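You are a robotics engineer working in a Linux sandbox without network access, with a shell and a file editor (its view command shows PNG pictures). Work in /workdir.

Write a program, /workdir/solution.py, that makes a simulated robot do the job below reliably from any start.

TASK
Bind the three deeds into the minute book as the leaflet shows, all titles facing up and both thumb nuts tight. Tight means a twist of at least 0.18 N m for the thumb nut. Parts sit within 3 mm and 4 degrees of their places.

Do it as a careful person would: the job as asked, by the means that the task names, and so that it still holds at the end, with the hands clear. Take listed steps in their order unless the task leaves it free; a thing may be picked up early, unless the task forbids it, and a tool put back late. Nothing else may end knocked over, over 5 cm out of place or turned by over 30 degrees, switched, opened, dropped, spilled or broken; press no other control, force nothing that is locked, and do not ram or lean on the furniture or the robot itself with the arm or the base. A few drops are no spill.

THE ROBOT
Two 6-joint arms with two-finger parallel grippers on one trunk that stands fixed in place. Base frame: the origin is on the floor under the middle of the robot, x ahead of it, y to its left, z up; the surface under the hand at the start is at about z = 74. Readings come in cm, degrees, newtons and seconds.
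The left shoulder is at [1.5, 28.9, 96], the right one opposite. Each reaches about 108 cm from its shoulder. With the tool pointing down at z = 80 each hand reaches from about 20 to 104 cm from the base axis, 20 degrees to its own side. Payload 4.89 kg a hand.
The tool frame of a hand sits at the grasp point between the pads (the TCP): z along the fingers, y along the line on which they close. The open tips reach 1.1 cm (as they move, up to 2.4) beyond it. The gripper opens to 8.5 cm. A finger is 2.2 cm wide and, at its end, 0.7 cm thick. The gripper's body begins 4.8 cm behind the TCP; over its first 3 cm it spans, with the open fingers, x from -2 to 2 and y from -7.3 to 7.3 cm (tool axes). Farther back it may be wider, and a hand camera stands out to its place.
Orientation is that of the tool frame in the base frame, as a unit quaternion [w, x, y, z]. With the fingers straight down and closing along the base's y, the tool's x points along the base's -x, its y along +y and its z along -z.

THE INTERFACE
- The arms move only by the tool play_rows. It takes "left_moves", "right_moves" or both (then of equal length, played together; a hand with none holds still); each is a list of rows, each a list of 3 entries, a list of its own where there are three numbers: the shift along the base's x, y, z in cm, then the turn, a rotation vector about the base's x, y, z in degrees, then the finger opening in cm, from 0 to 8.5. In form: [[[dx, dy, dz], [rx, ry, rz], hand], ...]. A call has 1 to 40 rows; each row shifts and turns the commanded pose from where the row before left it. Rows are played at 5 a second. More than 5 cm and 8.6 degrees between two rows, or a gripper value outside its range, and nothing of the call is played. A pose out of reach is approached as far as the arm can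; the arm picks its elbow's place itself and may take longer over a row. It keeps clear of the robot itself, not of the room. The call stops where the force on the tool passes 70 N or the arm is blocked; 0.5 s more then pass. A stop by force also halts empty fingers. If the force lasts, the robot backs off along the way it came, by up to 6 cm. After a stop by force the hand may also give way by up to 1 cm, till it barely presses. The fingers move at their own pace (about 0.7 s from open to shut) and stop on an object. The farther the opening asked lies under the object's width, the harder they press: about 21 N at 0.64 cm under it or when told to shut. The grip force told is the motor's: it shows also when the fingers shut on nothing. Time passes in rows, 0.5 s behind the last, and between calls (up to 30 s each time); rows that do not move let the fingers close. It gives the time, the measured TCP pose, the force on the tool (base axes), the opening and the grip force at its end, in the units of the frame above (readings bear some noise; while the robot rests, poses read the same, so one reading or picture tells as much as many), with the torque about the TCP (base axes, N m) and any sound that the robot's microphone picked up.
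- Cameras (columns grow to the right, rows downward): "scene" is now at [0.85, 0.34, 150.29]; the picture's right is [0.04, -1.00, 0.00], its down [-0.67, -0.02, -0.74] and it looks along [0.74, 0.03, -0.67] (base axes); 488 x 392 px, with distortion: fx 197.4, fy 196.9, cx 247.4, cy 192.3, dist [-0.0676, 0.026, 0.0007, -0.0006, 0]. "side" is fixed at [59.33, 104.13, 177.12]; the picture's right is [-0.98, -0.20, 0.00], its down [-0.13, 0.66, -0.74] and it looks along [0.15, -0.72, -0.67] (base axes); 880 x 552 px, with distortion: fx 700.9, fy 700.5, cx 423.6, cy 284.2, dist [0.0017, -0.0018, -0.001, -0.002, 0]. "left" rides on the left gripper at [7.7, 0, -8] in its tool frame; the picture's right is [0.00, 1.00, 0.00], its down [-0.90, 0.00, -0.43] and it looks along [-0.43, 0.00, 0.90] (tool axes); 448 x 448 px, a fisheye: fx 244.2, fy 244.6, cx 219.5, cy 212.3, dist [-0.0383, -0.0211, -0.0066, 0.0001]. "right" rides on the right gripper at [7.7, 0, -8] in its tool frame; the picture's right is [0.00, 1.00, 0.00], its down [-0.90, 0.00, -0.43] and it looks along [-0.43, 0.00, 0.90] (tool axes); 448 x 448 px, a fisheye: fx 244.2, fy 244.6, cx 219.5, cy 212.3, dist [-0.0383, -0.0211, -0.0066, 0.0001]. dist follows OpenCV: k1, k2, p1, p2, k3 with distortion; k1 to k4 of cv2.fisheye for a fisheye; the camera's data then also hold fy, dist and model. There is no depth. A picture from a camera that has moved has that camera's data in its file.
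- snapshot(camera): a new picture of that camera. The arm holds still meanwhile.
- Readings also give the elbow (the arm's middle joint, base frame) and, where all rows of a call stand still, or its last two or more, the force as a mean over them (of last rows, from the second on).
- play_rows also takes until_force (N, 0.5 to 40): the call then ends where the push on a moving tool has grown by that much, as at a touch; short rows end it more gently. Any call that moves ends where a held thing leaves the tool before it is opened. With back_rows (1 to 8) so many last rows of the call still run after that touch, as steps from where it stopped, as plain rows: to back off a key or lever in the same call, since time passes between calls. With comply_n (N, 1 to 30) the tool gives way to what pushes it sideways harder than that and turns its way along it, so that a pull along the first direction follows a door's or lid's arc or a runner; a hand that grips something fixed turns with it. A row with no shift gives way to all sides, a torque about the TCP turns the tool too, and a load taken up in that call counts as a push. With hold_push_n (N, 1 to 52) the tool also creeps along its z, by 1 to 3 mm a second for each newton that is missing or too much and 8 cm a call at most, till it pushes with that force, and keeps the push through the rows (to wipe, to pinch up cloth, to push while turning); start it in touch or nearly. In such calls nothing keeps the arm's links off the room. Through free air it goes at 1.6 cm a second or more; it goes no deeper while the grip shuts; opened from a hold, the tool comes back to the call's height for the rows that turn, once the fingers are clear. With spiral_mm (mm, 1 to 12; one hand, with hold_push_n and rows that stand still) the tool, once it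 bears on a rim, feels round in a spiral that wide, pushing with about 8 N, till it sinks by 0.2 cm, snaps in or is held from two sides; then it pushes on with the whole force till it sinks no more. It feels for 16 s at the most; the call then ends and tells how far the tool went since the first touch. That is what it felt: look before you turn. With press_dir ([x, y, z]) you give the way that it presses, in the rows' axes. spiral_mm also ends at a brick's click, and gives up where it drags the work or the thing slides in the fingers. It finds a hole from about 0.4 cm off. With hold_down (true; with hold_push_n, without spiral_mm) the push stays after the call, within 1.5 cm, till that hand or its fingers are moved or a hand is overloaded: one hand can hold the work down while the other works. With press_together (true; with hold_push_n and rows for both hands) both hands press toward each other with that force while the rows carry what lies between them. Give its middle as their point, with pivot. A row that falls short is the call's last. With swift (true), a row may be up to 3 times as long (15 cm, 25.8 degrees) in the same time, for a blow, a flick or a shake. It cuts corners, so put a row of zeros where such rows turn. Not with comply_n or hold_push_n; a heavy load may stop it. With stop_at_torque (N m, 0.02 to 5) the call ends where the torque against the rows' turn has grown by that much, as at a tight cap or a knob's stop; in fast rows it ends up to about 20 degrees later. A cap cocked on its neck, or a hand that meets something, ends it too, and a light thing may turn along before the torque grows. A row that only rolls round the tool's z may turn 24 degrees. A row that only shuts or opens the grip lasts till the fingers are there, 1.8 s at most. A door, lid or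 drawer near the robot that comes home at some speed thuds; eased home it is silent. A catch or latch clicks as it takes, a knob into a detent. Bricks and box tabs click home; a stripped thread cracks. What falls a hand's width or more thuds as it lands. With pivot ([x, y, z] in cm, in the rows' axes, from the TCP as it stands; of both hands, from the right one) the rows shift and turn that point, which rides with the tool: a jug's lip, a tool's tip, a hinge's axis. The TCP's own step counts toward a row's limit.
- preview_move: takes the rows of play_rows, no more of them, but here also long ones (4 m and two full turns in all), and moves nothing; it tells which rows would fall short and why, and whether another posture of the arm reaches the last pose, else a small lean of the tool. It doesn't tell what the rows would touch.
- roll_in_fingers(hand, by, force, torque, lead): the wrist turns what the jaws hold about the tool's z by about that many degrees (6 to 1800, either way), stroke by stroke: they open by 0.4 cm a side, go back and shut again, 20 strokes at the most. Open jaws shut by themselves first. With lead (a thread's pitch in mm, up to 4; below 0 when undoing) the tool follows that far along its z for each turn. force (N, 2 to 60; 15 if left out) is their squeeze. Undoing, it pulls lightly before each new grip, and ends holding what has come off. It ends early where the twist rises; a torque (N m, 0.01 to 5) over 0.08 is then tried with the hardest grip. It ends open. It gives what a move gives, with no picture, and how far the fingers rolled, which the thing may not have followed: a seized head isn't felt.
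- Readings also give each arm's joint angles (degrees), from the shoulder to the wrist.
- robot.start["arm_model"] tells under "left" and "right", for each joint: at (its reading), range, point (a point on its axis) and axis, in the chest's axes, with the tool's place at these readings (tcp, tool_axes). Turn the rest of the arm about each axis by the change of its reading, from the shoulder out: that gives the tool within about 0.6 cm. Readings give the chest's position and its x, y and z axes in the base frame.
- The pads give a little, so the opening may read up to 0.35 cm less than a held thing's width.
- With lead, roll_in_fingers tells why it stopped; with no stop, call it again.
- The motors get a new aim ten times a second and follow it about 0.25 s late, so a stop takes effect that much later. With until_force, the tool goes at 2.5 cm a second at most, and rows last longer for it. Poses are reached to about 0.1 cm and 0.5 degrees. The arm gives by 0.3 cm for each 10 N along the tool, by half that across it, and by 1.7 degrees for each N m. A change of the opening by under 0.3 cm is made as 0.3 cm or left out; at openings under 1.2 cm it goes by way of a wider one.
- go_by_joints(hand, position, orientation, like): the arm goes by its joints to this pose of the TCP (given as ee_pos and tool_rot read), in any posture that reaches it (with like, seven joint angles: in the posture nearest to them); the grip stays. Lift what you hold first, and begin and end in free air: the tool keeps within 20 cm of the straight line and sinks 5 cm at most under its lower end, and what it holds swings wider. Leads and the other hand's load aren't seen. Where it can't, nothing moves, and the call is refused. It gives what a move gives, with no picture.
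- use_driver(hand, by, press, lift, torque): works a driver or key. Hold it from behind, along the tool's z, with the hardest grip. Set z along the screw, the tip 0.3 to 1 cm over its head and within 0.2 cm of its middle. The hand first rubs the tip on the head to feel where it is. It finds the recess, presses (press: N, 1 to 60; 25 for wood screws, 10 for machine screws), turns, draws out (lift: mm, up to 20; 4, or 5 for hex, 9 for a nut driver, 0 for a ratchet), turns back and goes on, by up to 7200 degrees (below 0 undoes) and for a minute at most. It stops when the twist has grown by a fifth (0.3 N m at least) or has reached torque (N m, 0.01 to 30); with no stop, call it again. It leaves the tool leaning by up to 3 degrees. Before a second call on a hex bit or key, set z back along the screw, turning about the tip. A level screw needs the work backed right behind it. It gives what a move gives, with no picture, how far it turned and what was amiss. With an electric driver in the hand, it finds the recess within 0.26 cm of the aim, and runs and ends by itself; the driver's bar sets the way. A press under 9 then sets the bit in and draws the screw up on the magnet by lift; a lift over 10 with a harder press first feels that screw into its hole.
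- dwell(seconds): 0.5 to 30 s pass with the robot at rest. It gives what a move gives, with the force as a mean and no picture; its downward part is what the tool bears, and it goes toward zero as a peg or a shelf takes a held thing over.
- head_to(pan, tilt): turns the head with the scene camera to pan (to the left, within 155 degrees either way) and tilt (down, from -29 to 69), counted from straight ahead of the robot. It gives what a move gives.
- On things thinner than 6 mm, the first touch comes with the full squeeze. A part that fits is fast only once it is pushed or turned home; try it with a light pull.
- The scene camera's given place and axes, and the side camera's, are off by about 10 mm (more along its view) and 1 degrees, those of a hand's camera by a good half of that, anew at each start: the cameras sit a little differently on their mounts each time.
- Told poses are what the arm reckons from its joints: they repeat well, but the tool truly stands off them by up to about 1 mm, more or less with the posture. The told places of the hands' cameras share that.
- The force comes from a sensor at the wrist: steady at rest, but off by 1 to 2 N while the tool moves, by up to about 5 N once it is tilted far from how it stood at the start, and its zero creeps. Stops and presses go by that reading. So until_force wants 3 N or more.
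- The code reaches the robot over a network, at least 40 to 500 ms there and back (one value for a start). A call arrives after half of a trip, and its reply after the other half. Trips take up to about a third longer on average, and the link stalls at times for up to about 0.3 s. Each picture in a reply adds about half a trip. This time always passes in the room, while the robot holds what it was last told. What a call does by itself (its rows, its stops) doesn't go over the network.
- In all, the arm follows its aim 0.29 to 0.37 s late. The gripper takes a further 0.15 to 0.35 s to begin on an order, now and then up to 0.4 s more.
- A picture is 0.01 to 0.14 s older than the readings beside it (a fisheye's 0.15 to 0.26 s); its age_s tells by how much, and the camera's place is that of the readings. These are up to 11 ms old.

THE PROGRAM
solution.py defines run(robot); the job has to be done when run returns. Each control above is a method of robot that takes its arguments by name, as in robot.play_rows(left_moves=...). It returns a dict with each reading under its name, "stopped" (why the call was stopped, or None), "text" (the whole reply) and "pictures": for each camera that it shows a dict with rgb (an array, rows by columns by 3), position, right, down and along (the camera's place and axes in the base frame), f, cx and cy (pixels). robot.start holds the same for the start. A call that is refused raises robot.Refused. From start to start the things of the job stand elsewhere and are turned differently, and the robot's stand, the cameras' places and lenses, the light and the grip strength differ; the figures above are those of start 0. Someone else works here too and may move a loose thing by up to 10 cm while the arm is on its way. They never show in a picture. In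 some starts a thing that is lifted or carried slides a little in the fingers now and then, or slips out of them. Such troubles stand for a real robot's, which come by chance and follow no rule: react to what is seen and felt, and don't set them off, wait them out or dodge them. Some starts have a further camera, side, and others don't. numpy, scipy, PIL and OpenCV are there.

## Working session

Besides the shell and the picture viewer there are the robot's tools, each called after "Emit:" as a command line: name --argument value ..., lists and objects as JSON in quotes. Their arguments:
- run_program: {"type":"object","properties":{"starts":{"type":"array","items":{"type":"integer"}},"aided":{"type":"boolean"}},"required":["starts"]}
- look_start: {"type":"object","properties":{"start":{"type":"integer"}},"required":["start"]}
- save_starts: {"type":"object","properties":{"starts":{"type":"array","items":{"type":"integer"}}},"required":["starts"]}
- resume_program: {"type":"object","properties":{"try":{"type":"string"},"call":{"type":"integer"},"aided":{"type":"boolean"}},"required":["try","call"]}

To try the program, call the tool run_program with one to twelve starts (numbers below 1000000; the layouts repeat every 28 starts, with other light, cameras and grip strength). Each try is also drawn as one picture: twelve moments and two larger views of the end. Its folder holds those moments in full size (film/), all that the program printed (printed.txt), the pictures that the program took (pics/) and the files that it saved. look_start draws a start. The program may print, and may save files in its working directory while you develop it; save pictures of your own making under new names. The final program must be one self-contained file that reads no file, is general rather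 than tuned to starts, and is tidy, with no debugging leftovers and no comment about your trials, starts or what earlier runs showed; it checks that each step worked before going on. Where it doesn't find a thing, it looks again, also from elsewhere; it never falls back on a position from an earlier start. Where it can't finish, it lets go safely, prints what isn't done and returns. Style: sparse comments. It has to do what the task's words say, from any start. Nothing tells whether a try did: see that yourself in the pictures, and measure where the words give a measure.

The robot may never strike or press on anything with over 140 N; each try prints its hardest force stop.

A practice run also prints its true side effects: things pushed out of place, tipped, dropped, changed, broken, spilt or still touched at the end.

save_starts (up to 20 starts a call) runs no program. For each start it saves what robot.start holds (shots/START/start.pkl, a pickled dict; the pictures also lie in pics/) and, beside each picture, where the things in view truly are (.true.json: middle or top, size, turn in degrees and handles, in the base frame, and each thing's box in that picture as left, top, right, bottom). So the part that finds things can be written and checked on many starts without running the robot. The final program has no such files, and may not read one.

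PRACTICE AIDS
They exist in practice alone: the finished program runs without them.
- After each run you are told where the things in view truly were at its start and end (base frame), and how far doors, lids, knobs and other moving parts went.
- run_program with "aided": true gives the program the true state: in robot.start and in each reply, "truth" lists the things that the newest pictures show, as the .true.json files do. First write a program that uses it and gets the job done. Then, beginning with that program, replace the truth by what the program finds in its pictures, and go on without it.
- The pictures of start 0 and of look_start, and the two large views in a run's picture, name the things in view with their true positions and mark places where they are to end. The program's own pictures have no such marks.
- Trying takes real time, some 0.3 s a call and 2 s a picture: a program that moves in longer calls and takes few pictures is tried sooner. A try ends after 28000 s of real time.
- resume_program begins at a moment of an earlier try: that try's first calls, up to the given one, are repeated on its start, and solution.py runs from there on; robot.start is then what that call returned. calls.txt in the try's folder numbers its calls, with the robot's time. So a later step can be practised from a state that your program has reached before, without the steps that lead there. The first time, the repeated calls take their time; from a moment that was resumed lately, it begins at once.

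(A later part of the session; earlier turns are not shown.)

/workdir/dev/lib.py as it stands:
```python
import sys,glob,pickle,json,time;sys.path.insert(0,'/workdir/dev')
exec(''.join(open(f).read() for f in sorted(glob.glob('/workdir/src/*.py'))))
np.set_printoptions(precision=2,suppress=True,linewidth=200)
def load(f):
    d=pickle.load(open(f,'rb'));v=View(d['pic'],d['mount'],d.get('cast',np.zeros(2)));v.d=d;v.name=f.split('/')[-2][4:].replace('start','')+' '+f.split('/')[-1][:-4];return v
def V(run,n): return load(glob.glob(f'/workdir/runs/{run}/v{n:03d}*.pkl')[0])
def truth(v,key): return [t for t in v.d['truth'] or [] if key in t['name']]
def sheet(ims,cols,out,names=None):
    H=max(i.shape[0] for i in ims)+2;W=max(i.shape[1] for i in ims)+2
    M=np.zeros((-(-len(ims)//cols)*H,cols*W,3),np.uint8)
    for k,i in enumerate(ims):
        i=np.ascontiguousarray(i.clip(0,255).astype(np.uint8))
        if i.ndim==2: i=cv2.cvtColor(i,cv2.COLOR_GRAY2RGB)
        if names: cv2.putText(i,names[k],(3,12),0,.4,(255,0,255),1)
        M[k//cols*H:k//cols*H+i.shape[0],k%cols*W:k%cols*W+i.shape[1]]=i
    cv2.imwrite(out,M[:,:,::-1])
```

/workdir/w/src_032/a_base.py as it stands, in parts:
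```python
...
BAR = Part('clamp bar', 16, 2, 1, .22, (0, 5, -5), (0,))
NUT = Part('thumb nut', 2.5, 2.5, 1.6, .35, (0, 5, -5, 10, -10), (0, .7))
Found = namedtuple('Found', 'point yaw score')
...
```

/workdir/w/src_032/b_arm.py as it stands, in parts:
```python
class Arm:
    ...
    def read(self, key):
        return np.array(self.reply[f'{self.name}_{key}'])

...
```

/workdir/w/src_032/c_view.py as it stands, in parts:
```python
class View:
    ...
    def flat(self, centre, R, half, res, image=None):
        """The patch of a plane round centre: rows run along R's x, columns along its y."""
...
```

```bash
cd /workdir; F='s/yellow[^;]*;//; s/green[^;]*;//; s/blue[^;]*;//; s/red[^;]*;//; s/back b[^;]*;//; s/clamp[^;]*;//'; for s in 0 3 7 10 17 22 24 118; do echo "=== $s"; grep -E "SAY|held thing|fit_board" runs/033_start$s/log.txt | cut -c1-250; sed -n '/LOWEST/,$p' runs/033_start$s/log.txt | grep -E "LOOK" | sed -e "$F" -e 's/thumb nut \[[^]]*74.8\][^;]*;//; s/thumb nut//; s/LOOK//; s/left |  *//' | tr -d '\n' | sed 's/  */ /g' | fold -w 230; echo; done
```

```text
=== 0
FIND fit_board (Found(point=([86.37,  3.95, 79.4 ]), yaw=(-4.490321816372642), score=(0.9951923076923077)), ([-0.51, -0.03, -0.4 , -0.43, -0.18,  0.27])) 1.2s
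FIND fit_board (Found(point=([86.26,  3.98, 79.4 ]), yaw=(-5.104103757889568), score=(0.9158653846153846)), ([ 0.11,  0.81,  0.82,  0.66, -0.33,  0.87])) 1.2s
  t=509 l [73.45 13.98 89.44] dP [0. 0. 0.] dR [0. 0. 0.] F [0.1, -0.3, 0.3] M [0.05, -0.01, -0.01] g 0.0 16.9 NOTOK q [ 12  38   0  77 114  90  32] heard: thud stopped in row 5 (left hand): the held thing left the tool; the commanded pose is now the
SAY carry the left arm did not get through
SAY carry the thumb nut was missed
 v035 [82.3, 7.5, 82.8] y-161.0 t80.0 z[81.1, 84.6]; v036 [82.3, 7.5, 82.8] y-161.0 t80.0 z[81.1, 84.6]; v037 [82.3, 7.6, 82.4] y108.0 t180.0 z[81.6, 83.2]; v038 [82.3, 7.6, 82.4] y108.0 t180.0 z[81.6, 83.2]; v039 [82.2, 7.7, 82.8
] y167.0 t94.0 z[81.1, 84.6]; v040 [82.2, 7.7, 82.8] y167.0 t94.0 z[81.1, 84.6]; v041 [82.3, 7.6, 82.4] y-121.0 t0.0 z[81.6, 83.2]; v042 [82.3, 7.6, 82.4] y-121.0 t0.0 z[81.6, 83.2]; v043 [82.2, 7.9, 82.8] y-162.0 t80.0 z[81.1, 84
.6]; v044 [82.2, 7.9, 82.8] y-162.0 t80.0 z[81.1, 84.6]; v045 [80.9, 0.5, 82.8] y-122.0 t80.0 z[81.1, 84.6]; v046 [80.9, 0.5, 82.8] y-122.0 t80.0 z[81.1, 84.6]; v047 [70.1, 23.2, 75.3] y146.0 t94.0 z[73.4, 77.1]; v048 [70.1, 23.2,
 75.3] y146.0 t94.0 z[73.4, 77.1]; v049 [70.1, 23.2, 75.3] y146.0 t94.0 z[73.4, 77.1]; v050 [70.1, 23.2, 75.3] y146.0 t94.0 z[73.4, 77.1]; v051 [70.1, 23.2, 75.3] y147.0 t94.0 z[73.4, 77.1]; v052 [70.1, 23.2, 75.3] y147.0 t94.0 z[
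73.4, 77.1]; v053 [70.1, 23.2, 75.3] y147.0 t94.0 z[73.4, 77.1]; v054 [70.1, 23.2, 75.3] y147.0 t94.0 z[73.4, 77.1]; 
=== 3
FIND fit_board (Found(point=([83.01, 16.44, 79.4 ]), yaw=(-2.1576919763713525), score=(0.9879807692307693)), ([-0.5 ,  0.1 , -0.85, -0.97, -0.42,  0.14])) 1.2s
FIND fit_board (Found(point=([83.06, 16.42, 79.4 ]), yaw=(-2.2600742793772133), score=(0.9615384615384616)), ([-0.02,  0.13, -0.01, -0.15,  0.22,  0.18])) 1.2s
 v033 [79.1, 19.9, 82.8] y-160.0 t80.0 z[81.1, 84.6]; v034 [79.1, 19.9, 82.8] y-160.0 t80.0 z[81.1, 84.6]; v035 [79.1, 19.8, 82.4] y110.0 t180.0 z[81.6, 83.2]; v036 [79.1, 19.8, 82.4] y110.0 t180.0 z[81.6, 83.2]; v037 [79.0, 20.0,
 82.8] y169.0 t94.0 z[81.1, 84.6]; v038 [79.0, 20.0, 82.8] y169.0 t94.0 z[81.1, 84.6]; v039 [79.0, 19.9, 82.4] y-119.0 t0.0 z[81.6, 83.2]; v040 [79.0, 19.9, 82.4] y-119.0 t0.0 z[81.6, 83.2]; v041 [79.0, 20.2, 82.8] y-159.0 t80.0 z
[81.1, 84.6]; v042 [79.0, 20.2, 82.8] y-159.0 t80.0 z[81.1, 84.6]; v043 [78.0, 12.6, 82.8] y-151.0 t94.0 z[81.1, 84.6]; v044 [78.0, 12.6, 82.8] y-151.0 t94.0 z[81.1, 84.6]; v045 [66.6, 31.3, 75.2] y-174.0 t80.0 z[73.5, 77.0]; v046
 [66.6, 31.3, 75.2] y-174.0 t80.0 z[73.5, 77.0]; v047 [66.6, 31.3, 75.2] y-174.0 t80.0 z[73.5, 77.0]; v048 [66.6, 31.3, 75.2] y-174.0 t80.0 z[73.5, 77.0]; v049 [82.3, 48.9, 76.2] y-82.0 t85.0 z[74.5, 78.0]; v050 [82.3, 48.9, 76.2]
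 y-82.0 t85.0 z[74.5, 78.0]; v051 [82.3, 48.9, 76.2] y-82.0 t85.0 z[74.5, 78.0]; v052 [82.3, 48.9, 76.2] y-82.0 t85.0 z[74.5, 78.0]; 
=== 7
FIND fit_board (Found(point=([86.48, 20.12, 79.4 ]), yaw=(-4.4682528985247885), score=(0.9855769230769231)), ([-0.25, -0.25, -0.43, -0.21,  0.85,  0.22])) 1.2s
FIND fit_board (Found(point=([86.4 , 20.21, 79.4 ]), yaw=(-4.511402459857411), score=(0.9879807692307693)), ([ 0.26,  0.12,  0.3 , -0.88,  0.04, -0.4 ])) 1.1s
  t=142 l [ 84.95  45.83 106.59] dP [0. 0. 0.] dR [0. 0. 0.] F [0.2, 0.1, -0.2] M [0.01, 0.03, -0.03] g 0.0 33.3 NOTOK q [-13  43   0  42  85  90 -15] stopped in row 5 (left hand): the held thing left the tool; the commanded pose is now the measured 
SAY the left arm did not get through; trying again
  t=419 l [82.57 21.77 85.49] dP [0. 0. 0.] dR [0. 0. 0.] F [-0.2, -0.7, 0.4] M [0.11, -0.04, -0.06] g 0.0 30.8 NOTOK q [ 16  57   0  53 101 129 105] stopped in row 1 (left hand): the held thing left the tool; the commanded pose is now the measured o
SAY carry the thumb nut was missed
SAY carry the thumb nut was missed
SAY carry the thumb nut was missed
 v033 [82.7, 25.8, 82.4] y-23.0 t0.0 z[81.6, 83.2]; v034 [82.7, 25.8, 82.4] y-23.0 t0.0 z[81.6, 83.2]; v035 [82.5, 26.3, 82.8] y-5.0 t94.0 z[81.4, 84.3]; v036 [82.5, 26.3, 82.8] y-5.0 t94.0 z[81.4, 84.3]; v037 [82.4, 26.0, 82.4] y
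4.0 t180.0 z[81.6, 83.2]; v038 [82.4, 26.0, 82.4] y4.0 t180.0 z[81.6, 83.2]; v039 [82.4, 26.5, 82.8] y-7.0 t94.0 z[81.4, 84.3]; v040 [82.4, 26.5, 82.8] y-7.0 t94.0 z[81.4, 84.3]; v041 [82.2, 26.0, 82.4] y-16.0 t0.0 z[81.6, 83.2]; 
v042 [82.2, 26.0, 82.4] y-16.0 t0.0 z[81.6, 83.2]; v043 [82.2, 26.0, 82.4] y-15.0 t0.0 z[81.6, 83.2]; v044 [82.2, 26.0, 82.4] y-15.0 t0.0 z[81.6, 83.2]; v045 [82.2, 26.0, 82.4] y-15.0 t0.0 z[81.6, 83.2]; v046 [82.2, 26.0, 82.4] y-
15.0 t0.0 z[81.6, 83.2]; v047 [82.2, 26.0, 82.4] y-15.0 t0.0 z[81.6, 83.2]; v048 [82.2, 26.0, 82.4] y-15.0 t0.0 z[81.6, 83.2]; v049 [82.2, 26.0, 82.4] y-15.0 t0.0 z[81.6, 83.2]; v050 [82.2, 26.0, 82.4] y-15.0 t0.0 z[81.6, 83.2]; v
051 [82.2, 26.0, 82.4] y-15.0 t0.0 z[81.6, 83.2]; v052 [82.2, 26.0, 82.4] y-15.0 t0.0 z[81.6, 83.2]; 
=== 10
FIND fit_board (Found(point=([83.24, 23.58, 79.4 ]), yaw=(0.8143300942956674), score=(0.9879807692307693)), ([ 0.22,  0.19, -0.19, -0.56, -0.35, -0.29])) 1.1s
FIND fit_board (Found(point=([83.32, 23.51, 79.4 ]), yaw=(1.0782054191131634), score=(0.9807692307692307)), ([ 0.09,  0.18,  0.63, -0.29, -0.31,  0.24])) 1.1s
SAY the thumb nut was missed; trying again
 v036 [79.0, 26.7, 82.8] y-4.0 t80.0 z[81.1, 84.6]; v037 [79.0, 26.7, 82.8] y-4.0 t80.0 z[81.1, 84.6]; v038 [78.9, 26.6, 82.4] y23.0 t180.0 z[81.6, 83.2]; v039 [78.9, 26.6, 82.4] y23.0 t180.0 z[81.6, 83.2]; v040 [78.7, 26.6, 82.8]
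 y3.0 t94.0 z[81.1, 84.6]; v041 [78.7, 26.6, 82.8] y3.0 t94.0 z[81.1, 84.6]; v042 [78.7, 26.6, 82.4] y-26.0 t0.0 z[81.6, 83.2]; v043 [78.7, 26.6, 82.4] y-26.0 t0.0 z[81.6, 83.2]; v044 [78.6, 26.8, 82.8] y-4.0 t80.0 z[81.1, 84.6]; 
v045 [78.6, 26.8, 82.8] y-4.0 t80.0 z[81.1, 84.6]; v046 [78.2, 19.5, 82.8] y36.0 t80.0 z[81.1, 84.6]; v047 [78.2, 19.5, 82.8] y36.0 t80.0 z[81.1, 84.6]; v048 [66.2, 37.1, 75.2] y-13.0 t94.0 z[73.5, 77.0]; v049 [66.2, 37.1, 75.2] y
-13.0 t94.0 z[73.5, 77.0]; v050 [66.2, 37.1, 75.2] y-13.0 t94.0 z[73.5, 77.0]; v051 [66.2, 37.1, 75.2] y-13.0 t94.0 z[73.5, 77.0]; v052 [77.3, 58.7, 76.2] y64.0 t80.0 z[74.5, 78.0]; v053 [77.3, 58.7, 76.2] y64.0 t80.0 z[74.5, 78.0
]; v054 [77.3, 58.7, 76.2] y64.0 t80.0 z[74.5, 78.0]; v055 [77.3, 58.7, 76.2] y64.0 t80.0 z[74.5, 78.0]; 
=== 17
FIND fit_board (Found(point=([82.61,  3.72, 79.4 ]), yaw=(-4.362358656120372), score=(0.9975961538461539)), ([-0.72,  0.08, -1.63, -0.44, -0.38, -0.45])) 1.2s
FIND fit_board (Found(point=([82.59,  3.81, 79.4 ]), yaw=(-4.359256675695786), score=(0.9879807692307693)), ([-0.32, -0.34,  0.2 ,  0.04, -0.09, -0.27])) 1.1s
  t=220 r [ 88.01 -24.93 105.99] dP [0. 0. 0.] dR [0. 0. 0.] F [0.6, -0.7, 0.0] M [0.09, 0.07, 0.02] g 0.0 25.3 NOTOK q [ 2 55  0 21 76 90 -4] stopped in row 5 (right hand): the held thing left the tool; the commanded pose is now the measured one
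SAY the right arm did not get through; trying again
  t=629 l [66.63 19.3  89.54] dP [0. 0. 0.] dR [0. 0. 0.] F [0.3, -0.4, 0.2] M [0.06, 0.03, -0.02] g 0.0 23.4 NOTOK q [  9  28   0  93 121  90  23] stopped in row 4 (left hand): the held thing left the tool; the commanded pose is now the measured one
SAY carry the left arm did not get through
 v035 [78.7, 7.1, 82.8] y20.0 t94.0 z[81.4, 84.3]; v036 [78.7, 7.1, 82.8] y20.0 t94.0 z[81.4, 84.3]; v037 [78.6, 7.3, 82.4] y65.0 t180.0 z[81.6, 83.2]; v038 [78.6, 7.3, 82.4] y65.0 t180.0 z[81.6, 83.2]; v039 [78.6, 7.2, 82.8] y-28
.0 t80.0 z[81.1, 84.6]; v040 [78.6, 7.2, 82.8] y-28.0 t80.0 z[81.1, 84.6]; v041 [78.6, 7.4, 82.4] y-72.0 t0.0 z[81.6, 83.2]; v042 [78.6, 7.4, 82.4] y-72.0 t0.0 z[81.6, 83.2]; v043 [78.6, 7.6, 82.8] y-27.0 t80.0 z[81.1, 84.6]; v044
 [78.6, 7.6, 82.8] y-27.0 t80.0 z[81.1, 84.6]; v045 [77.3, 0.2, 82.8] y44.0 t94.0 z[81.1, 84.6]; v046 [77.3, 0.2, 82.8] y44.0 t94.0 z[81.1, 84.6]; v047 [66.7, 19.3, 75.2] y-9.0 t80.0 z[73.5, 77.0]; v048 [66.7, 19.3, 75.2] y-9.0 t8
0.0 z[73.5, 77.0]; v049 [66.7, 19.3, 75.2] y-9.0 t80.0 z[73.5, 77.0]; v050 [66.7, 19.3, 75.2] y-9.0 t80.0 z[73.5, 77.0]; v051 [66.4, 11.0, 74.8] y140.0 t0.0 z[74.0, 75.6]; v052 [66.4, 11.0, 74.8] y140.0 t0.0 z[74.0, 75.6]; v053 [6
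6.4, 11.0, 74.8] y140.0 t0.0 z[74.0, 75.6]; v054 [66.4, 11.0, 74.8] y140.0 t0.0 z[74.0, 75.6];
=== 22
FIND fit_board (Found(point=([87.87, 15.92, 79.4 ]), yaw=(-5.30837533564414), score=(0.9783653846153846)), ([ 0.28, -0.26,  0.16, -0.39,  0.58, -0.01])) 1.2s
FIND fit_board (Found(point=([87.95, 16.07, 79.4 ]), yaw=(-5.218030514112589), score=(0.9879807692307693)), ([-0.3 , -0.59,  0.89, -0.29,  0.27,  0.04])) 1.2s
 v036 [84.3, 19.4, 82.8] y-29.0 t94.0 z[81.4, 84.3]; v037 [84.3, 19.4, 82.8] y-29.0 t94.0 z[81.4, 84.3]; v038 [84.3, 19.7, 82.4] y-74.0 t180.0 z[81.6, 83.2]; v039 [84.3, 19.7, 82.4] y-74.0 t180.0 z[81.6, 83.2]; v040 [84.2, 19.8, 8
2.8] y-13.0 t94.0 z[81.1, 84.6]; v041 [84.2, 19.8, 82.8] y-13.0 t94.0 z[81.1, 84.6]; v042 [84.2, 19.8, 82.4] y58.0 t0.0 z[81.6, 83.2]; v043 [84.2, 19.8, 82.4] y58.0 t0.0 z[81.6, 83.2]; v044 [84.1, 20.1, 82.8] y18.0 t80.0 z[81.1, 8
4.6]; v045 [84.1, 20.1, 82.8] y18.0 t80.0 z[81.1, 84.6]; v046 [82.7, 12.5, 82.8] y27.0 t94.0 z[81.1, 84.6]; v047 [82.7, 12.5, 82.8] y27.0 t94.0 z[81.1, 84.6]; v048 [72.1, 31.7, 75.2] y37.0 t80.0 z[73.5, 77.0]; v049 [72.1, 31.7, 75
.2] y37.0 t80.0 z[73.5, 77.0]; v050 [72.1, 31.7, 75.2] y37.0 t80.0 z[73.5, 77.0]; v051 [72.1, 31.7, 75.2] y37.0 t80.0 z[73.5, 77.0]; v052 [87.3, 48.3, 76.2] y98.0 t85.0 z[74.5, 78.0]; v053 [87.3, 48.3, 76.2] y98.0 t85.0 z[74.5, 78
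.0]; v054 [87.3, 48.3, 76.2] y98.0 t85.0 z[74.5, 78.0]; v055 [87.3, 48.3, 76.2] y98.0 t85.0 z[74.5, 78.0]; 
=== 24
FIND fit_board (Found(point=([85.27, 11.58, 79.4 ]), yaw=(-0.42758999853741764), score=(0.9903846153846154)), ([ 0.09,  0.57, -0.6 , -0.24,  0.18, -0.1 ])) 1.2s
FIND fit_board (Found(point=([85.32, 11.54, 79.4 ]), yaw=(-0.48065022133576984), score=(0.9759615384615384)), ([-0.13,  0.28,  0.15, -0.07, -0.25, -0.14])) 1.1s
 v031 [81.3, 14.5, 82.9] y-176.0 t94.0 z[81.0, 84.7]; v032 [81.3, 14.5, 82.9] y-176.0 t94.0 z[81.0, 84.7]; v033 [81.3, 14.6, 82.4] y-132.0 t180.0 z[81.6, 83.2]; v034 [81.3, 14.6, 82.4] y-132.0 t180.0 z[81.6, 83.2]; v035 [81.3, 14.
8, 82.9] y-176.0 t94.0 z[81.0, 84.7]; v036 [81.3, 14.8, 82.9] y-176.0 t94.0 z[81.0, 84.7]; v037 [81.3, 14.8, 82.4] y131.0 t0.0 z[81.6, 83.2]; v038 [81.3, 14.8, 82.4] y131.0 t0.0 z[81.6, 83.2]; v039 [81.3, 14.7, 82.9] y-175.0 t94.0
 z[81.0, 84.7]; v040 [81.3, 14.7, 82.9] y-175.0 t94.0 z[81.0, 84.7]; v041 [80.3, 7.5, 82.9] y-136.0 t94.0 z[81.0, 84.7]; v042 [80.3, 7.5, 82.9] y-136.0 t94.0 z[81.0, 84.7]; v043 [68.4, 25.6, 75.3] y-169.0 t94.0 z[73.4, 77.1]; v044
 [68.4, 25.6, 75.3] y-169.0 t94.0 z[73.4, 77.1]; v045 [68.4, 25.6, 75.3] y-169.0 t94.0 z[73.4, 77.1]; v046 [68.4, 25.6, 75.3] y-169.0 t94.0 z[73.4, 77.1]; v047 [75.9, 46.0, 76.3] y-97.0 t94.0 z[74.4, 78.1]; v048 [75.9, 46.0, 76.3]
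 y-97.0 t94.0 z[74.4, 78.1]; v049 [75.9, 46.0, 76.3] y-97.0 t94.0 z[74.4, 78.1]; v050 [75.9, 46.0, 76.3] y-97.0 t94.0 z[74.4, 78.1]; 
=== 118
FIND fit_board (Found(point=([85.22, 16.45, 79.4 ]), yaw=(-5.812974790021654), score=(0.1971153846153846)), ([ 0.17,  0.11, -0.18, -0.16, -0.11,  1.88])) 1.2s
SAY the back board was not seen well enough; trying again
FIND fit_board (Found(point=([85.27, 16.26, 79.4 ]), yaw=(-4.798311416343608), score=(0.9206730769230769)), ([ 0.15,  0.24, -0.51, -0.2 ,  0.28,  0.81])) 1.1s
FIND fit_board (Found(point=([85.25, 16.26, 79.4 ]), yaw=(-4.704626105215891), score=(0.9807692307692307)), ([-0.32,  0.31, -0.01,  0.18,  0.3 ,  0.83])) 1.1s
 v036 [81.4, 19.5, 82.8] y-161.0 t94.0 z[81.4, 84.3]; v037 [81.4, 19.5, 82.8] y-161.0 t94.0 z[81.4, 84.3]; v038 [81.5, 19.6, 82.4] y-105.0 t180.0 z[81.6, 83.2]; v039 [81.5, 19.6, 82.4] y-105.0 t180.0 z[81.6, 83.2]; v040 [81.4, 19.
8, 82.8] y-160.0 t94.0 z[81.4, 84.3]; v041 [81.4, 19.8, 82.8] y-160.0 t94.0 z[81.4, 84.3]; v042 [81.5, 19.9, 82.4] y95.0 t0.0 z[81.6, 83.2]; v043 [81.5, 19.9, 82.4] y95.0 t0.0 z[81.6, 83.2]; v044 [81.6, 19.8, 82.8] y-161.0 t94.0 z
[81.4, 84.3]; v045 [81.6, 19.8, 82.8] y-161.0 t94.0 z[81.4, 84.3]; v046 [80.0, 12.5, 82.8] y-121.0 t94.0 z[81.4, 84.3]; v047 [80.0, 12.5, 82.8] y-121.0 t94.0 z[81.4, 84.3]; v048 [69.5, 31.5, 75.2] y180.0 t94.0 z[73.8, 76.7]; v049 
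[69.5, 31.5, 75.2] y180.0 t94.0 z[73.8, 76.7]; v050 [69.5, 31.5, 75.2] y180.0 t94.0 z[73.8, 76.7]; v051 [69.5, 31.5, 75.2] y180.0 t94.0 z[73.8, 76.7]; v052 [79.0, 43.0, 76.2] y-68.0 t94.0 z[74.8, 77.7]; v053 [79.0, 43.0, 76.2] y-6
8.0 t94.0 z[74.8, 77.7]; v054 [79.0, 43.0, 76.2] y-68.0 t94.0 z[74.8, 77.7]; v055 [79.0, 43.0, 76.2] y-68.0 t94.0 z[74.8, 77.7]; 
```

```bash
cd /workdir; F='s/yellow[^;]*;//; s/green[^;]*;//; s/blue[^;]*;//; s/red[^;]*;//; s/back b[^;]*;//; s/clamp[^;]*;//'; sed -n '/LOWEST/,$p' runs/033_start3/log.txt | sed -e "$F" | head -28 | cut -c1-330; echo ......; sed -n '/LOWEST/,$p' runs/033_start7/log.txt | sed -e "$F" | head -62 | cut -c1-200 | grep -v -E "g (8|3)\.[45]"
```

```text
LOWEST [np.float64(0.1871644455048198), np.float64(0.3500973464388437)] [(array([ -8.66,  46.27,   0.  ,  78.45, 112.06,  41.21,  73.37]), np.float64(18.37638163164379), np.float64(103.05550003246252)), (array([  7.17,  44.33,   0.  ,  70.24, 114.57,  90.  ,  94.96]), np.float64(14.846075140478206), np.float64(110.1)), (array([ 
  t=362 l [79.16 21.21 88.19] dP [0.   0.04 0.08] dR [ 0.1 -0.  -0.1] F [2.8, -0.5, 0.1] M [0.1, 0.33, -0.3] g 3.6 0.0
  t=364 l [79.17 21.21 84.14] dP [0.01 0.04 0.03] dR [ 0.1  0.1 -0.2] F [2.6, -0.8, 0.6] M [0.19, 0.31, -0.27] g 3.6 0.0
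  t=366 l [79.16 21.21 84.13] dP [0.   0.04 0.02] dR [ 0.1  0.1 -0.2] F [2.5, -0.9, 0.7] M [0.21, 0.31, -0.26] g 2.48 42.7
  t=370 l [79.06 17.88 85.41] dP [ 0.03 -0.01  0.04] dR [-0.  -0.1 -0.1] F [-2.7, 1.8, 0.0] M [-0.29, -0.4, -0.26] g 2.48 42.8
  t=372 l [79.04 17.91 84.48] dP [0. 0. 0.] dR [0. 0. 0.] F [-2.1, 2.1, 1.6] M [-0.32, -0.39, -0.25] g 2.48 43.2 NOTOK q [ 19  56   0  55  97 128 112] stopped in row 6 (left hand): the force on the tool changed by as much as was asked; the commanded pose now lies on the row's line, as far along as the tool got
  t=374 l [79.03 17.91 84.48] dP [-0.01  0.    0.  ] dR [0. 0. 0.] F [-2.4, 2.0, 1.0] M [-0.35, -0.37, -0.23] g 3.54 0.0
  t=375 l [79.04 17.9  89.52] dP [ 0.   -0.01  0.02] dR [-0.1 -0.  -0.1] F [-2.5, 2.4, 0.1] M [-0.31, -0.39, -0.27] g 3.54 0.1
  t=378 l [ 82.84  16.42 105.19] dP [ 0.01 -0.02 -0.03] dR [-0.  -0.2 -0.1] F [1.1, 0.7, -0.2] M [-0.11, 0.14, -0.06] g 8.53 0.2
LOOK v033 left |      thumb nut [79.1, 19.9, 82.8] y-160.0 t80.0 z[81.1, 84.6]; thumb nut [63.7, -0.2, 74.8] y150.0 t0.0 z[74.0, 75.6]; 
  t=380 l [86.76 19.29 90.01] dP [-0.03 -0.01  0.01] dR [-0.2 -0.  -0.1] F [0.6, 0.8, 0.7] M [-0.12, 0.07, 0.01] g 3.47 0.0
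LOOK v034 left |      thumb nut [79.1, 19.9, 82.8] y-160.0 t80.0 z[81.1, 84.6]; thumb nut [63.7, -0.2, 74.8] y150.0 t0.0 z[74.0, 75.6]; 
LOWEST [np.float64(0.17753777963343964), np.float64(0.2857699122507569)] [(array([ -9.19,  46.57,   0.  ,  78.5 , 111.81,  41.33,  72.59]), np.float64(18.395804862819254), np.float64(102.69634840588118)), (array([  6.49,  44.02,   0.  ,  70.82, 114.83,  90.  ,  94.28]), np.float64(15.084162504457908), np.float64(110.1)), (array(
  t=384 l [79.17 21.85 88.07] dP [-0.01 -0.   -0.03] dR [ 0.2 -0.3  0.2] F [2.6, -1.1, -0.1] M [0.14, 0.3, -0.29] g 3.47 0.1
  t=387 l [79.16 21.86 84.12] dP [-0.02  0.01  0.02] dR [ 0.2 -0.1  0.2] F [2.5, -0.7, 1.1] M [0.25, 0.3, -0.26] g 3.47 0.1
  t=388 l [79.16 21.87 84.13] dP [-0.02  0.02  0.03] dR [ 0.2 -0.1  0.2] F [2.9, -0.8, 1.3] M [0.21, 0.32, -0.29] g 2.41 42.8
  t=392 l [79.01 18.58 85.78] dP [-0.04 -0.07  0.03] dR [-0.   0.   0.1] F [-2.6, 2.4, 0.0] M [-0.35, -0.38, -0.26] g 2.41 42.7
  t=394 l [79.03 18.61 84.5 ] dP [0. 0. 0.] dR [0. 0. 0.] F [-2.3, 0.9, 1.7] M [-0.24, -0.4, -0.24] g 2.41 42.8 NOTOK q [ 19  56   0  56  98 128 111] stopped in row 7 (left hand): the force on the tool changed by as much as was asked; the commanded pose now lies on the row's line, as far along as the tool got
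  t=396 l [79.03 18.61 84.5 ] dP [0. 0. 0.] dR [0. 0. 0.] F [-2.5, 1.0, 1.0] M [-0.24, -0.38, -0.23] g 3.47 0.1
  t=397 l [79.01 18.66 89.5 ] dP [-0.02  0.05  0.  ] dR [-0.1 -0.  -0.1] F [-3.0, 1.9, 0.7] M [-0.3, -0.44, -0.31] g 3.47 0.2
  t=400 l [ 82.81  16.43 105.28] dP [-0.02 -0.01  0.06] dR [ 0.  -0.2 -0.4] F [1.1, 1.7, 0.4] M [-0.23, 0.15, -0.07] g 8.53 0.0
LOOK v035 left |      thumb nut [79.1, 19.8, 82.4] y110.0 t180.0 z[81.6, 83.2]; thumb nut [63.7, -0.2, 74.8] y150.0 t0.0 z[74.0, 75.6]; 
  t=402 l [86.78 19.61 90.03] dP [-0.01  0.01  0.03] dR [-0.  -0.1 -0.2] F [0.1, 0.4, 0.2] M [-0.06, -0.01, 0.0] g 3.54 0.0
LOOK v036 left |      thumb nut [79.1, 19.8, 82.4] y110.0 t180.0 z[81.6, 83.2]; thumb nut [63.7, -0.2, 74.8] y150.0 t0.0 z[74.0, 75.6]; 
LOWEST [np.float64(0.1871644455048198), np.float64(0.3500973464388437)] [(array([ -8.81,  46.24,   0.  ,  78.44, 111.85,  41.24,  73.14]), np.float64(18.372483062092492), np.float64(103.08502774341608)), (array([  7.02,  44.25,   0.  ,  70.38, 114.64,  90.  ,  94.81]), np.float64(14.90473402137252), np.float64(110.1)), (array([ 
  t=406 l [79.14 21.42 88.15] dP [-0.02  0.05  0.04] dR [ 0.2 -0.   0.2] F [2.3, -0.4, 0.3] M [0.13, 0.27, -0.26] g 3.54 0.0
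  t=409 l [79.16 21.41 84.16] dP [0.   0.04 0.05] dR [ 0.2 -0.   0.1] F [2.7, -0.2, 0.1] M [0.07, 0.31, -0.27] g 3.54 0.0
  t=410 l [79.16 21.41 84.16] dP [0.   0.04 0.05] dR [ 0.2 -0.   0.1] F [2.3, -0.3, 0.2] M [0.1, 0.29, -0.24] g 2.41 42.7
......
LOWEST [np.float64(0.1871644455048198), np.float64(0.3500973464388437)] [(array([-10.99,  51.26,   0.  ,  67.23, 100.85,  42.42,  66.7 ]), np.float64(13.636381205521005), np.float64(103.89421829962606
  t=410 l [82.79 25.03 88.1 ] dP [-0.03 -0.03 -0.01] dR [ 0.1  0.  -0. ] F [-1.8, -0.2, 1.1] M [0.04, -0.14, 0.29] g 3.6 0.0
  t=412 l [82.83 25.04 84.08] dP [ 0.01 -0.02 -0.03] dR [ 0.1 -0.  -0. ] F [-1.6, 0.1, 1.2] M [0.03, -0.12, 0.29] g 3.6 0.0
  t=414 l [82.84 25.05 84.1 ] dP [ 0.02 -0.01 -0.01] dR [ 0.1 -0.  -0. ] F [-1.4, 0.1, 1.3] M [0.02, -0.13, 0.29] g 2.48 41.0
  t=418 l [82.57 21.77 85.44] dP [ 0.   -0.03  0.07] dR [ 0.  -0.2  0. ] F [-2.1, -1.4, 3.7] M [0.08, -0.06, -0.1] g 2.18 21.3
  t=419 l [82.57 21.77 85.49] dP [0. 0. 0.] dR [0. 0. 0.] F [-0.2, -0.7, 0.4] M [0.11, -0.04, -0.06] g 0.0 30.8 NOTOK q [ 16  57   0  53 101 129 105] stopped in row 1 (left hand): the held thing left 
LOOK v033 left |      thumb nut [82.7, 25.8, 82.4] y-23.0 t0.0 z[81.6, 83.2]; thumb nut [68.4, 8.2, 74.8] y-100.0 t0.0 z[74.0, 75.6]; 
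LOOK v034 left |      thumb nut [82.7, 25.8, 82.4] y-23.0 t0.0 z[81.6, 83.2]; thumb nut [68.4, 8.2, 74.8] y-100.0 t0.0 z[74.0, 75.6]; 
LOWEST [np.float64(0.17753777963343964), np.float64(0.2857699122507569)] [(array([-12.93,  51.67,   0.  ,  66.65,  98.68,  43.04,  63.98]), np.float64(13.410548661200849), np.float64(103.7645429539624
  t=437 l [82.87 27.76 84.15] dP [0.02 0.01 0.05] dR [ 0.2 -0.  -0.3] F [-2.2, -0.1, 1.5] M [0.0, -0.16, 0.34] g 2.45 40.8
  t=442 l [82.61 24.64 85.71] dP [ 0.01  0.08 -0.04] dR [-0. -0.  0.] F [-0.2, -1.2, -0.2] M [0.14, -0.04, -0.05] g 2.45 40.3
  t=444 l [82.6  24.64 84.85] dP [0. 0. 0.] dR [0. 0. 0.] F [-0.3, -1.3, 1.5] M [0.18, -0.08, -0.08] g 2.45 40.9 NOTOK q [ 14  56   0  57 105 129 103] stopped in row 6 (left hand): the force on the to
LOOK v035 left |      thumb nut [82.5, 26.3, 82.8] y-5.0 t94.0 z[81.4, 84.3]; thumb nut [68.4, 8.2, 74.8] y-100.0 t0.0 z[74.0, 75.6]; 
LOOK v036 left |      thumb nut [82.5, 26.3, 82.8] y-5.0 t94.0 z[81.4, 84.3]; thumb nut [68.4, 8.2, 74.8] y-100.0 t0.0 z[74.0, 75.6]; 
LOWEST [np.float64(0.1871644455048198), np.float64(0.3500973464388437)] [(array([-13.05,  51.05,   0.  ,  67.06,  98.36,  43.08,  63.81]), np.float64(13.57235498228755), np.float64(104.24437153413076)
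  t=464 l [82.6  27.89 84.12] dP [-0.02  0.03  0.01] dR [ 0.2 -0.1 -0.1] F [-2.5, 0.1, 1.4] M [0.05, -0.18, 0.34] g 2.48 40.9
  t=469 l [82.36 24.69 85.25] dP [-0.01  0.09 -0.12] dR [-0.1  0.1  0.1] F [-0.6, -0.8, 0.0] M [0.08, -0.09, -0.09] g 2.48 40.8
  t=471 l [82.35 24.68 84.16] dP [-0.02  0.08  0.04] dR [-0.  -0.1  0.2] F [-0.8, 0.0, 3.2] M [0.1, -0.08, -0.08] g 2.48 41.4
LOOK v037 left |      thumb nut [82.4, 26.0, 82.4] y4.0 t180.0 z[81.6, 83.2]; thumb nut [68.4, 8.2, 74.8] y-100.0 t0.0 z[74.0, 75.6]; 
LOOK v038 left |      thumb nut [82.4, 26.0, 82.4] y4.0 t180.0 z[81.6, 83.2]; thumb nut [68.4, 8.2, 74.8] y-100.0 t0.0 z[74.0, 75.6]; 
LOWEST [np.float64(0.17753777963343964), np.float64(0.2857699122507569)] [(array([-13.13,  51.28,   0.  ,  67.35,  98.8 ,  43.1 ,  63.71]), np.float64(13.686253727687628), np.float64(103.7968012653085
  t=489 l [82.56 27.97 84.12] dP [0.01 0.02 0.02] dR [ 0.   0.3 -0. ] F [-2.1, 0.3, 2.7] M [0.04, -0.11, 0.29] g 2.35 40.8
  t=494 l [82.29 24.71 85.73] dP [-0.01 -0.05 -0.02] dR [-0.  0.  0.] F [-1.1, -0.7, 0.1] M [0.07, -0.13, -0.15] g 2.35 40.8
  t=496 l [82.32 24.72 84.91] dP [0. 0. 0.] dR [0. 0. 0.] F [-1.1, -1.1, 1.2] M [0.04, -0.14, -0.13] g 2.35 40.9 NOTOK q [ 14  55   0  58 105 129 103] stopped in row 6 (left hand): the force on the to
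LOOK v039 left |      thumb nut [82.4, 26.5, 82.8] y-7.0 t94.0 z[81.4, 84.3]; thumb nut [68.4, 8.2, 74.8] y-100.0 t0.0 z[74.0, 75.6]; 
LOOK v040 left |      thumb nut [82.4, 26.5, 82.8] y-7.0 t94.0 z[81.4, 84.3]; thumb nut [68.4, 8.2, 74.8] y-100.0 t0.0 z[74.0, 75.6]; 
LOWEST [np.float64(0.1871644455048198), np.float64(0.3500973464388437)] [(array([-13.21,  50.93,   0.  ,  67.26,  98.26,  43.13,  63.59]), np.float64(13.648680215213062), np.float64(104.27107504514906
  t=513 l [82.44 28.13 84.13] dP [-0.08  0.07  0.02] dR [-0.  -0.4 -0.3] F [-2.0, -0.7, 1.1] M [0.03, -0.15, 0.31] g 2.48 40.8
  t=518 l [82.22 24.89 85.39] dP [-0.05  0.09  0.02] dR [-0.   0.1 -0.1] F [-0.3, -0.9, -0.1] M [0.12, -0.05, -0.06] g 2.48 40.2
  t=520 l [82.22 24.9  84.15] dP [-0.05  0.1   0.03] dR [-0.   0.1 -0.1] F [-0.2, -0.8, 1.5] M [0.15, -0.07, -0.06] g 2.48 40.6
LOOK v041 left |      thumb nut [82.2, 26.0, 82.4] y-16.0 t0.0 z[81.6, 83.2]; thumb nut [68.4, 8.2, 74.8] y-100.0 t0.0 z[74.0, 75.6]; 
LOOK v042 left |      thumb nut [82.2, 26.0, 82.4] y-16.0 t0.0 z[81.6, 83.2]; thumb nut [68.4, 8.2, 74.8] y-100.0 t0.0 z[74.0, 75.6]; 
STEP take left thumb nut t=532
```

```bash
cd /workdir; grep -l "held thing left" runs/*/printed.txt runs/*/log.txt runs/*/calls.txt 2>/dev/null; grep -H "held thing left" runs/02*/printed.txt | cut -c1-220; grep -n "1.5, 4, 7\|for z in" w/src_025/g_job.py; sed -n 108,118p runs/032_start128/log.txt | cut -c1-220; head -5 runs/032_start128/calls.txt | cut -c1-300
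```

```text
runs/013_start2/printed.txt
runs/014_start2/printed.txt
runs/020_start30/printed.txt
runs/025_start1/printed.txt
runs/032_start116/log.txt
runs/032_start123/log.txt
runs/032_start125/log.txt
runs/032_start128/log.txt
runs/032_start130/log.txt
runs/033_start0/log.txt
runs/033_start17/log.txt
runs/033_start7/log.txt
runs/020_start30/printed.txt:t=712 l [88.42 24.93 85.38] dP [0. 0. 0.] dR [0. 0. 0.] F [2.1, 1.0, 0.0] M [-0.16, 0.21, -0.18] g 2.49 2.1 q [ -3  47   0  83 161  72 -27] ['stopped in row 18 (left hand): the held thing lef
runs/020_start30/printed.txt:t=764 l [88.87 24.63 85.12] dP [0. 0. 0.] dR [0. 0. 0.] F [1.0, -1.0, 2.6] M [-0.13, 0.15, -0.01] g 3.67 0.1 q [  3  57   0  48 105  90   3] ['stopped in row 1 (left hand): the held thing lef
runs/025_start1/printed.txt:  t=742 l [92.71 23.54 85.12] dP [0. 0. 0.] dR [0. 0. 0.] F [0.5, 1.6, 4.1] M [-0.16, 0.03, -0.11] g 3.04 0.1 NOTOK q [  2  52   0  74 160  84  -9] stopped in row 3 (left hand): the held thing
80:            spare = min(arm.spare(self.place(9.3, 0, z) - level @ holes, level, -1) for z in (82.5, 84.5))
162:        arm.travel(*(arm.within_reach(P + z * UP, T, toward(found.yaw), .3) for z in (1.5, 4, 7, 12, 17, 22, 26)))
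  t=186 r [ 78.32  -4.97 109.36] dP [-0.04 -0.07 -0.02] dR [ 0.1 -0.1 -0.1] F [-0.1, -0.6, -0.4] M [0.08, 0.0, 0.0] g 3.04 0.2
LOOK v018 right | yellow punched deed [89.5, 17.1, 79.7] y-94.0 t0.0 z[79.4, 80.0]; green punched deed [89.4, 17.1, 80.3] y-94.0 t0.0 z[80.0, 80.6]; blue punched deed [84.9, -11.8, 85.5] y20.0 t90.0 z[75.0, 96.0]; red bo
FIND find_plate blue deed Found(point=([ 84.97, -11.92,  96.  ]), yaw=(20.0), score=(0.9754170367342827)) 0.1s
STEP draw_nearer right blue deed t=186
  t=188 r [ 84.94 -11.87 103.93] dP [ 0.01  0.06 -0.07] dR [-0.1 -0.3 -0.1] F [0.1, 0.0, -0.5] M [-0.02, 0.01, 0.01] g 3.04 0.0
  t=190 r [ 84.9  -11.9   99.45] dP [-0.03  0.03 -0.05] dR [-0.1 -0.3 -0.1] F [0.3, 0.1, 0.0] M [-0.04, 0.06, 0.02] g 3.04 0.0
  t=192 r [ 84.89 -11.92  94.98] dP [-0.04  0.01 -0.02] dR [-0.1 -0.3 -0.1] F [-0.7, 0.0, 0.4] M [-0.01, -0.09, 0.01] g 3.04 0.0
  t=194 r [ 84.9  -11.92  94.97] dP [-0.03  0.01 -0.03] dR [-0.2  0.3  0. ] F [-0.7, -0.5, -0.5] M [0.16, -0.23, 0.0] g 0.6 21.3
  t=195 r [ 83.65 -12.34 106.55] dP [0. 0. 0.] dR [0. 0. 0.] F [0.6, 0.1, -1.0] M [-0.02, 0.11, -0.01] g 0.0 16.3 NOTOK q [12 57  0 15 70 90 -8] stopped in row 5 (right hand): the held thing left the tool; the commanded 
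SAY the right arm did not get through; trying again
  t=196 r [ 83.64 -12.35 106.56] dP [-0.01 -0.01  0.01] dR [0. 0. 0.] F [0.7, 0.1, -0.6] M [-0.05, 0.12, -0.02] g 0.0 16.3
1 2.1 s play_rows
2 3.8 s play_rows
3 3.9 s snapshot
4 6.7 s play_rows
5 6.8 s snapshot
```

```bash
cd /workdir; sed -n 84,95p w/src_025/g_job.py; sed -n 152,170p w/src_025/g_job.py; diff w/src_025/b_arm.py src/b_arm.py; grep -n -A8 "STEP draw_nearer left green" runs/025_start7/printed.txt | cut -c1-200;  grep -n -A8 "STEP draw_nearer left green" runs/033_start7/log.txt | cut -c1-200 | head -9; wc -c runs/025_*/printed.txt runs/022_*/printed.txt | head -30
```

```text
    def grip_plate(self, arm, plate, P, T, yaw):
        back = toward(yaw)
        arm.sweep(*arm.within_reach(P + 9 * UP, T, back, .3), gap=3)
        arm.travel(arm.within_reach(P + 4.5 * UP, T, back, .3))
        if arm.touch(P) > .3 or abs(arm.grip(0) - plate.thick + .1) > .35:
            arm.grip(3)
            raise Trouble(f'the {plate.name} was missed')

    def draw_nearer(self, arm, plate, found):
        """Slides a plate along its slot where no one grip reaches both the rack and the book."""
        back = toward(found.yaw)
        for by in np.arange(0, 6, .5):
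            arm.move((at(arm.P, above[0][2] + .3), arm.T), step=.5)
        raise Trouble(f'the {plate.name} did not go onto the posts')

    def lay(self, plate):
        arm, found = self.locate(plate)
        self.racks.setdefault(arm.name, {}).setdefault(plate.name, found)
        found, eye = self.draw_nearer(arm, plate, found), self.other(arm)
        _, P, T, level, holes = self.plan_plate(arm, plate, found.point, found.yaw)
        approach, watch = self.watching(eye)
        self.grip_plate(arm, plate, P, T, found.yaw)
        arm.travel(*(arm.within_reach(P + z * UP, T, toward(found.yaw), .3) for z in (1.5, 4, 7, 12, 17, 22, 26)))
        arm.crossed = True
        P = self.place(9.3, 0, POST_TOP + 1.2) - level @ holes
        behind = P + self.B @ [-6, 0, 1]
        try:
            arm.travel(*arm.crossing())
            arm.travel((behind + 19 * UP, level), (behind, level), step=3, turn=6)
            eye.sweep(*approach)
            eye.travel(watch)
48c48
<     def vantage(self, target, eye, azimuth):
---
>     def vantage(self, target, eye, azimuth, back=None):
51c51
<             place = eye - k * toward(self.bearing(eye))
---
>             place = eye - k * toward(self.bearing(eye) if back is None else back)
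130,131c130,132
<     def swivel(self, axis, angle, step=7, **options):
<         """Turns the hand about the upright line through axis."""
---
>     def swivel(self, axis, azimuth, step=7, **options):
>         """Turns the hand about the upright line through axis until it leans toward the azimuth."""
>         angle = azimuth - heading(self.T[:, 2])
73:STEP draw_nearer left green deed t=127
74-  t=129 l [ 85.07  45.95 104.02] dP [ 0.02 -0.02  0.02] dR [-0.2 -0.2  0.2] F [0.3, -0.2, 0.1] M [0.01, 0.02, -0.01] g 2.99 0.0
75-  t=130 l [85.05 45.92 99.54] dP [-0.   -0.05  0.04] dR [-0.1 -0.2  0.2] F [0.5, 0.0, 0.3] M [-0.02, 0.08, 0.01] g 2.99 0.2
76-  t=133 l [85.08 45.91 95.02] dP [ 0.03 -0.06  0.02] dR [-0.1 -0.2  0.2] F [-0.2, -0.1, 0.7] M [0.01, -0.03, 0.0] g 2.99 0.0
77-  t=135 l [85.08 45.91 95.03] dP [ 0.03 -0.06  0.03] dR [-0.1 -0.4  0.1] F [-0.2, -0.4, 0.8] M [0.06, -0.01, -0.06] g 0.61 40.3
78-  t=138 l [ 81.57  46.15 121.01] dP [0.02 0.02 0.01] dR [-0.2 -0.2  0.2] F [0.1, -0.3, -3.0] M [0.06, 0.02, 0.01] g 0.61 39.4
79-  t=144 l [ 50.     6.15 122.07] dP [-0.   -0.01 -0.  ] dR [ 0.5 -0.2  0.1] F [-6.8, -1.1, 0.0] M [0.43, 0.38, 1.09] g 0.61 39.9
80-  t=150 l [71.05 21.35 86.89] dP [ 0.01 -0.03 -0.02] dR [-0.2  0.3 -0.1] F [-5.2, -0.2, -2.4] M [0.16, 0.38, 0.18] g 0.61 40.3
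81-  t=155 r [ 83.41  11.55 107.92] dP [-0.01  0.05 -0.08] dR [-0.1  0.1 -0.1] F [-0.6, 2.2, -0.7] M [-0.25, -0.15, -0.15] g 1.19 0.1
76:STEP draw_nearer left green deed t=131
77-  t=134 l [ 84.94  45.83 104.07] dP [-0.04 -0.07  0.07] dR [-0.1 -0.1  0.1] F [-0.4, 0.0, -0.1] M [0.0, -0.05, 0.0] g 2.99 0.1
78-  t=136 l [84.97 45.85 99.51] dP [-0.01 -0.05  0.01] dR [-0.1 -0.1  0.1] F [0.0, -0.2, 0.2] M [0.01, 0.0, 0.0] g 2.99 0.0
79-  t=139 l [84.96 45.83 95.04] dP [-0.02 -0.07  0.04] dR [-0.1 -0.1  0.1] F [0.0, -0.2, 0.1] M [0.03, 0.0, 0.02] g 2.99 0.1
80-  t=140 l [84.96 45.84 95.05] dP [-0.02 -0.06  0.05] dR [ 0.  -0.1 -0. ] F [0.2, 0.0, 1.2] M [0.12, 0.21, -0.02] g 0.61 40.3
81-  t=142 l [ 84.95  45.83 106.59] dP [0. 0. 0.] dR [0. 0. 0.] F [0.2, 0.1, -0.2] M [0.01, 0.03, -0.03] g 0.0 33.3 NOTOK q [-13  43   0  42  85  90 -15] stopped in row 5 (left hand): the held thing l
82-SAY the left arm did not get through; trying again
83-  t=144 l [ 84.96  45.84 106.59] dP [0.01 0.01 0.  ] dR [ 0.   0.1 -0. ] F [0.1, -0.5, -0.1] M [0.09, 0.01, -0.01] g 0.0 32.7
84-  t=145 l [ 84.96  45.84 106.59] dP [0.01 0.01 0.  ] dR [ 0.   0.1 -0. ] F [0.2, -0.4, -0.2] M [0.08, 0.04, -0.01] g 1.19 0.0
 67705 runs/025_start0/printed.txt
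 73480 runs/025_start1/printed.txt
 65823 runs/025_start15/printed.txt
 71317 runs/025_start16/printed.txt
 70531 runs/025_start17/printed.txt
 55089 runs/025_start18/printed.txt
 64528 runs/025_start19/printed.txt
 65159 runs/025_start22/printed.txt
 14602 runs/025_start27/printed.txt
 22148 runs/025_start5/printed.txt
 58675 runs/025_start7/printed.txt
 62842 runs/025_start8/printed.txt
     0 runs/022_start0/printed.txt
     0 runs/022_start10/printed.txt
     0 runs/022_start16/printed.txt
     0 runs/022_start17/printed.txt
   393 runs/022_start19/printed.txt
     0 runs/022_start24/printed.txt
   393 runs/022_start25/printed.txt
     0 runs/022_start27/printed.txt
     0 runs/022_start3/printed.txt
     0 runs/022_start5/printed.txt
   393 runs/022_start7/printed.txt
     0 runs/022_start8/printed.txt
693078 total
```

```bash
cd /workdir; cat > dev/t23.py <<'EOF'
exec(open('/workdir/dev/lib.py').read())
ims,names=[],[]
for s in (0,3,7,10,17,22,24,118):
    fs=sorted(glob.glob(f'/workdir/runs/033_start{s}/v*.pkl'))[-20:]
    for k in (0,1,2,3,5,7,11,12,14,16,17,19):
        v=load(fs[k]);ts=truth(v,'thumb')
        ts=sorted(ts,key=lambda t:-t['centre'][2])
        if not ts: ims.append(np.zeros((120,120,3)));names.append('');continue
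        c=np.array(ts[0]['centre'])
        ims.append(v.flat(c,np.eye(3),(3,3),.05));names.append(f"{s} {k} t{ts[0]['tilt']:.0f}")
sheet(ims,12,'/workdir/w/m2.png',names)
EOF
python3 dev/t23.py
```

```text
(no output)
```

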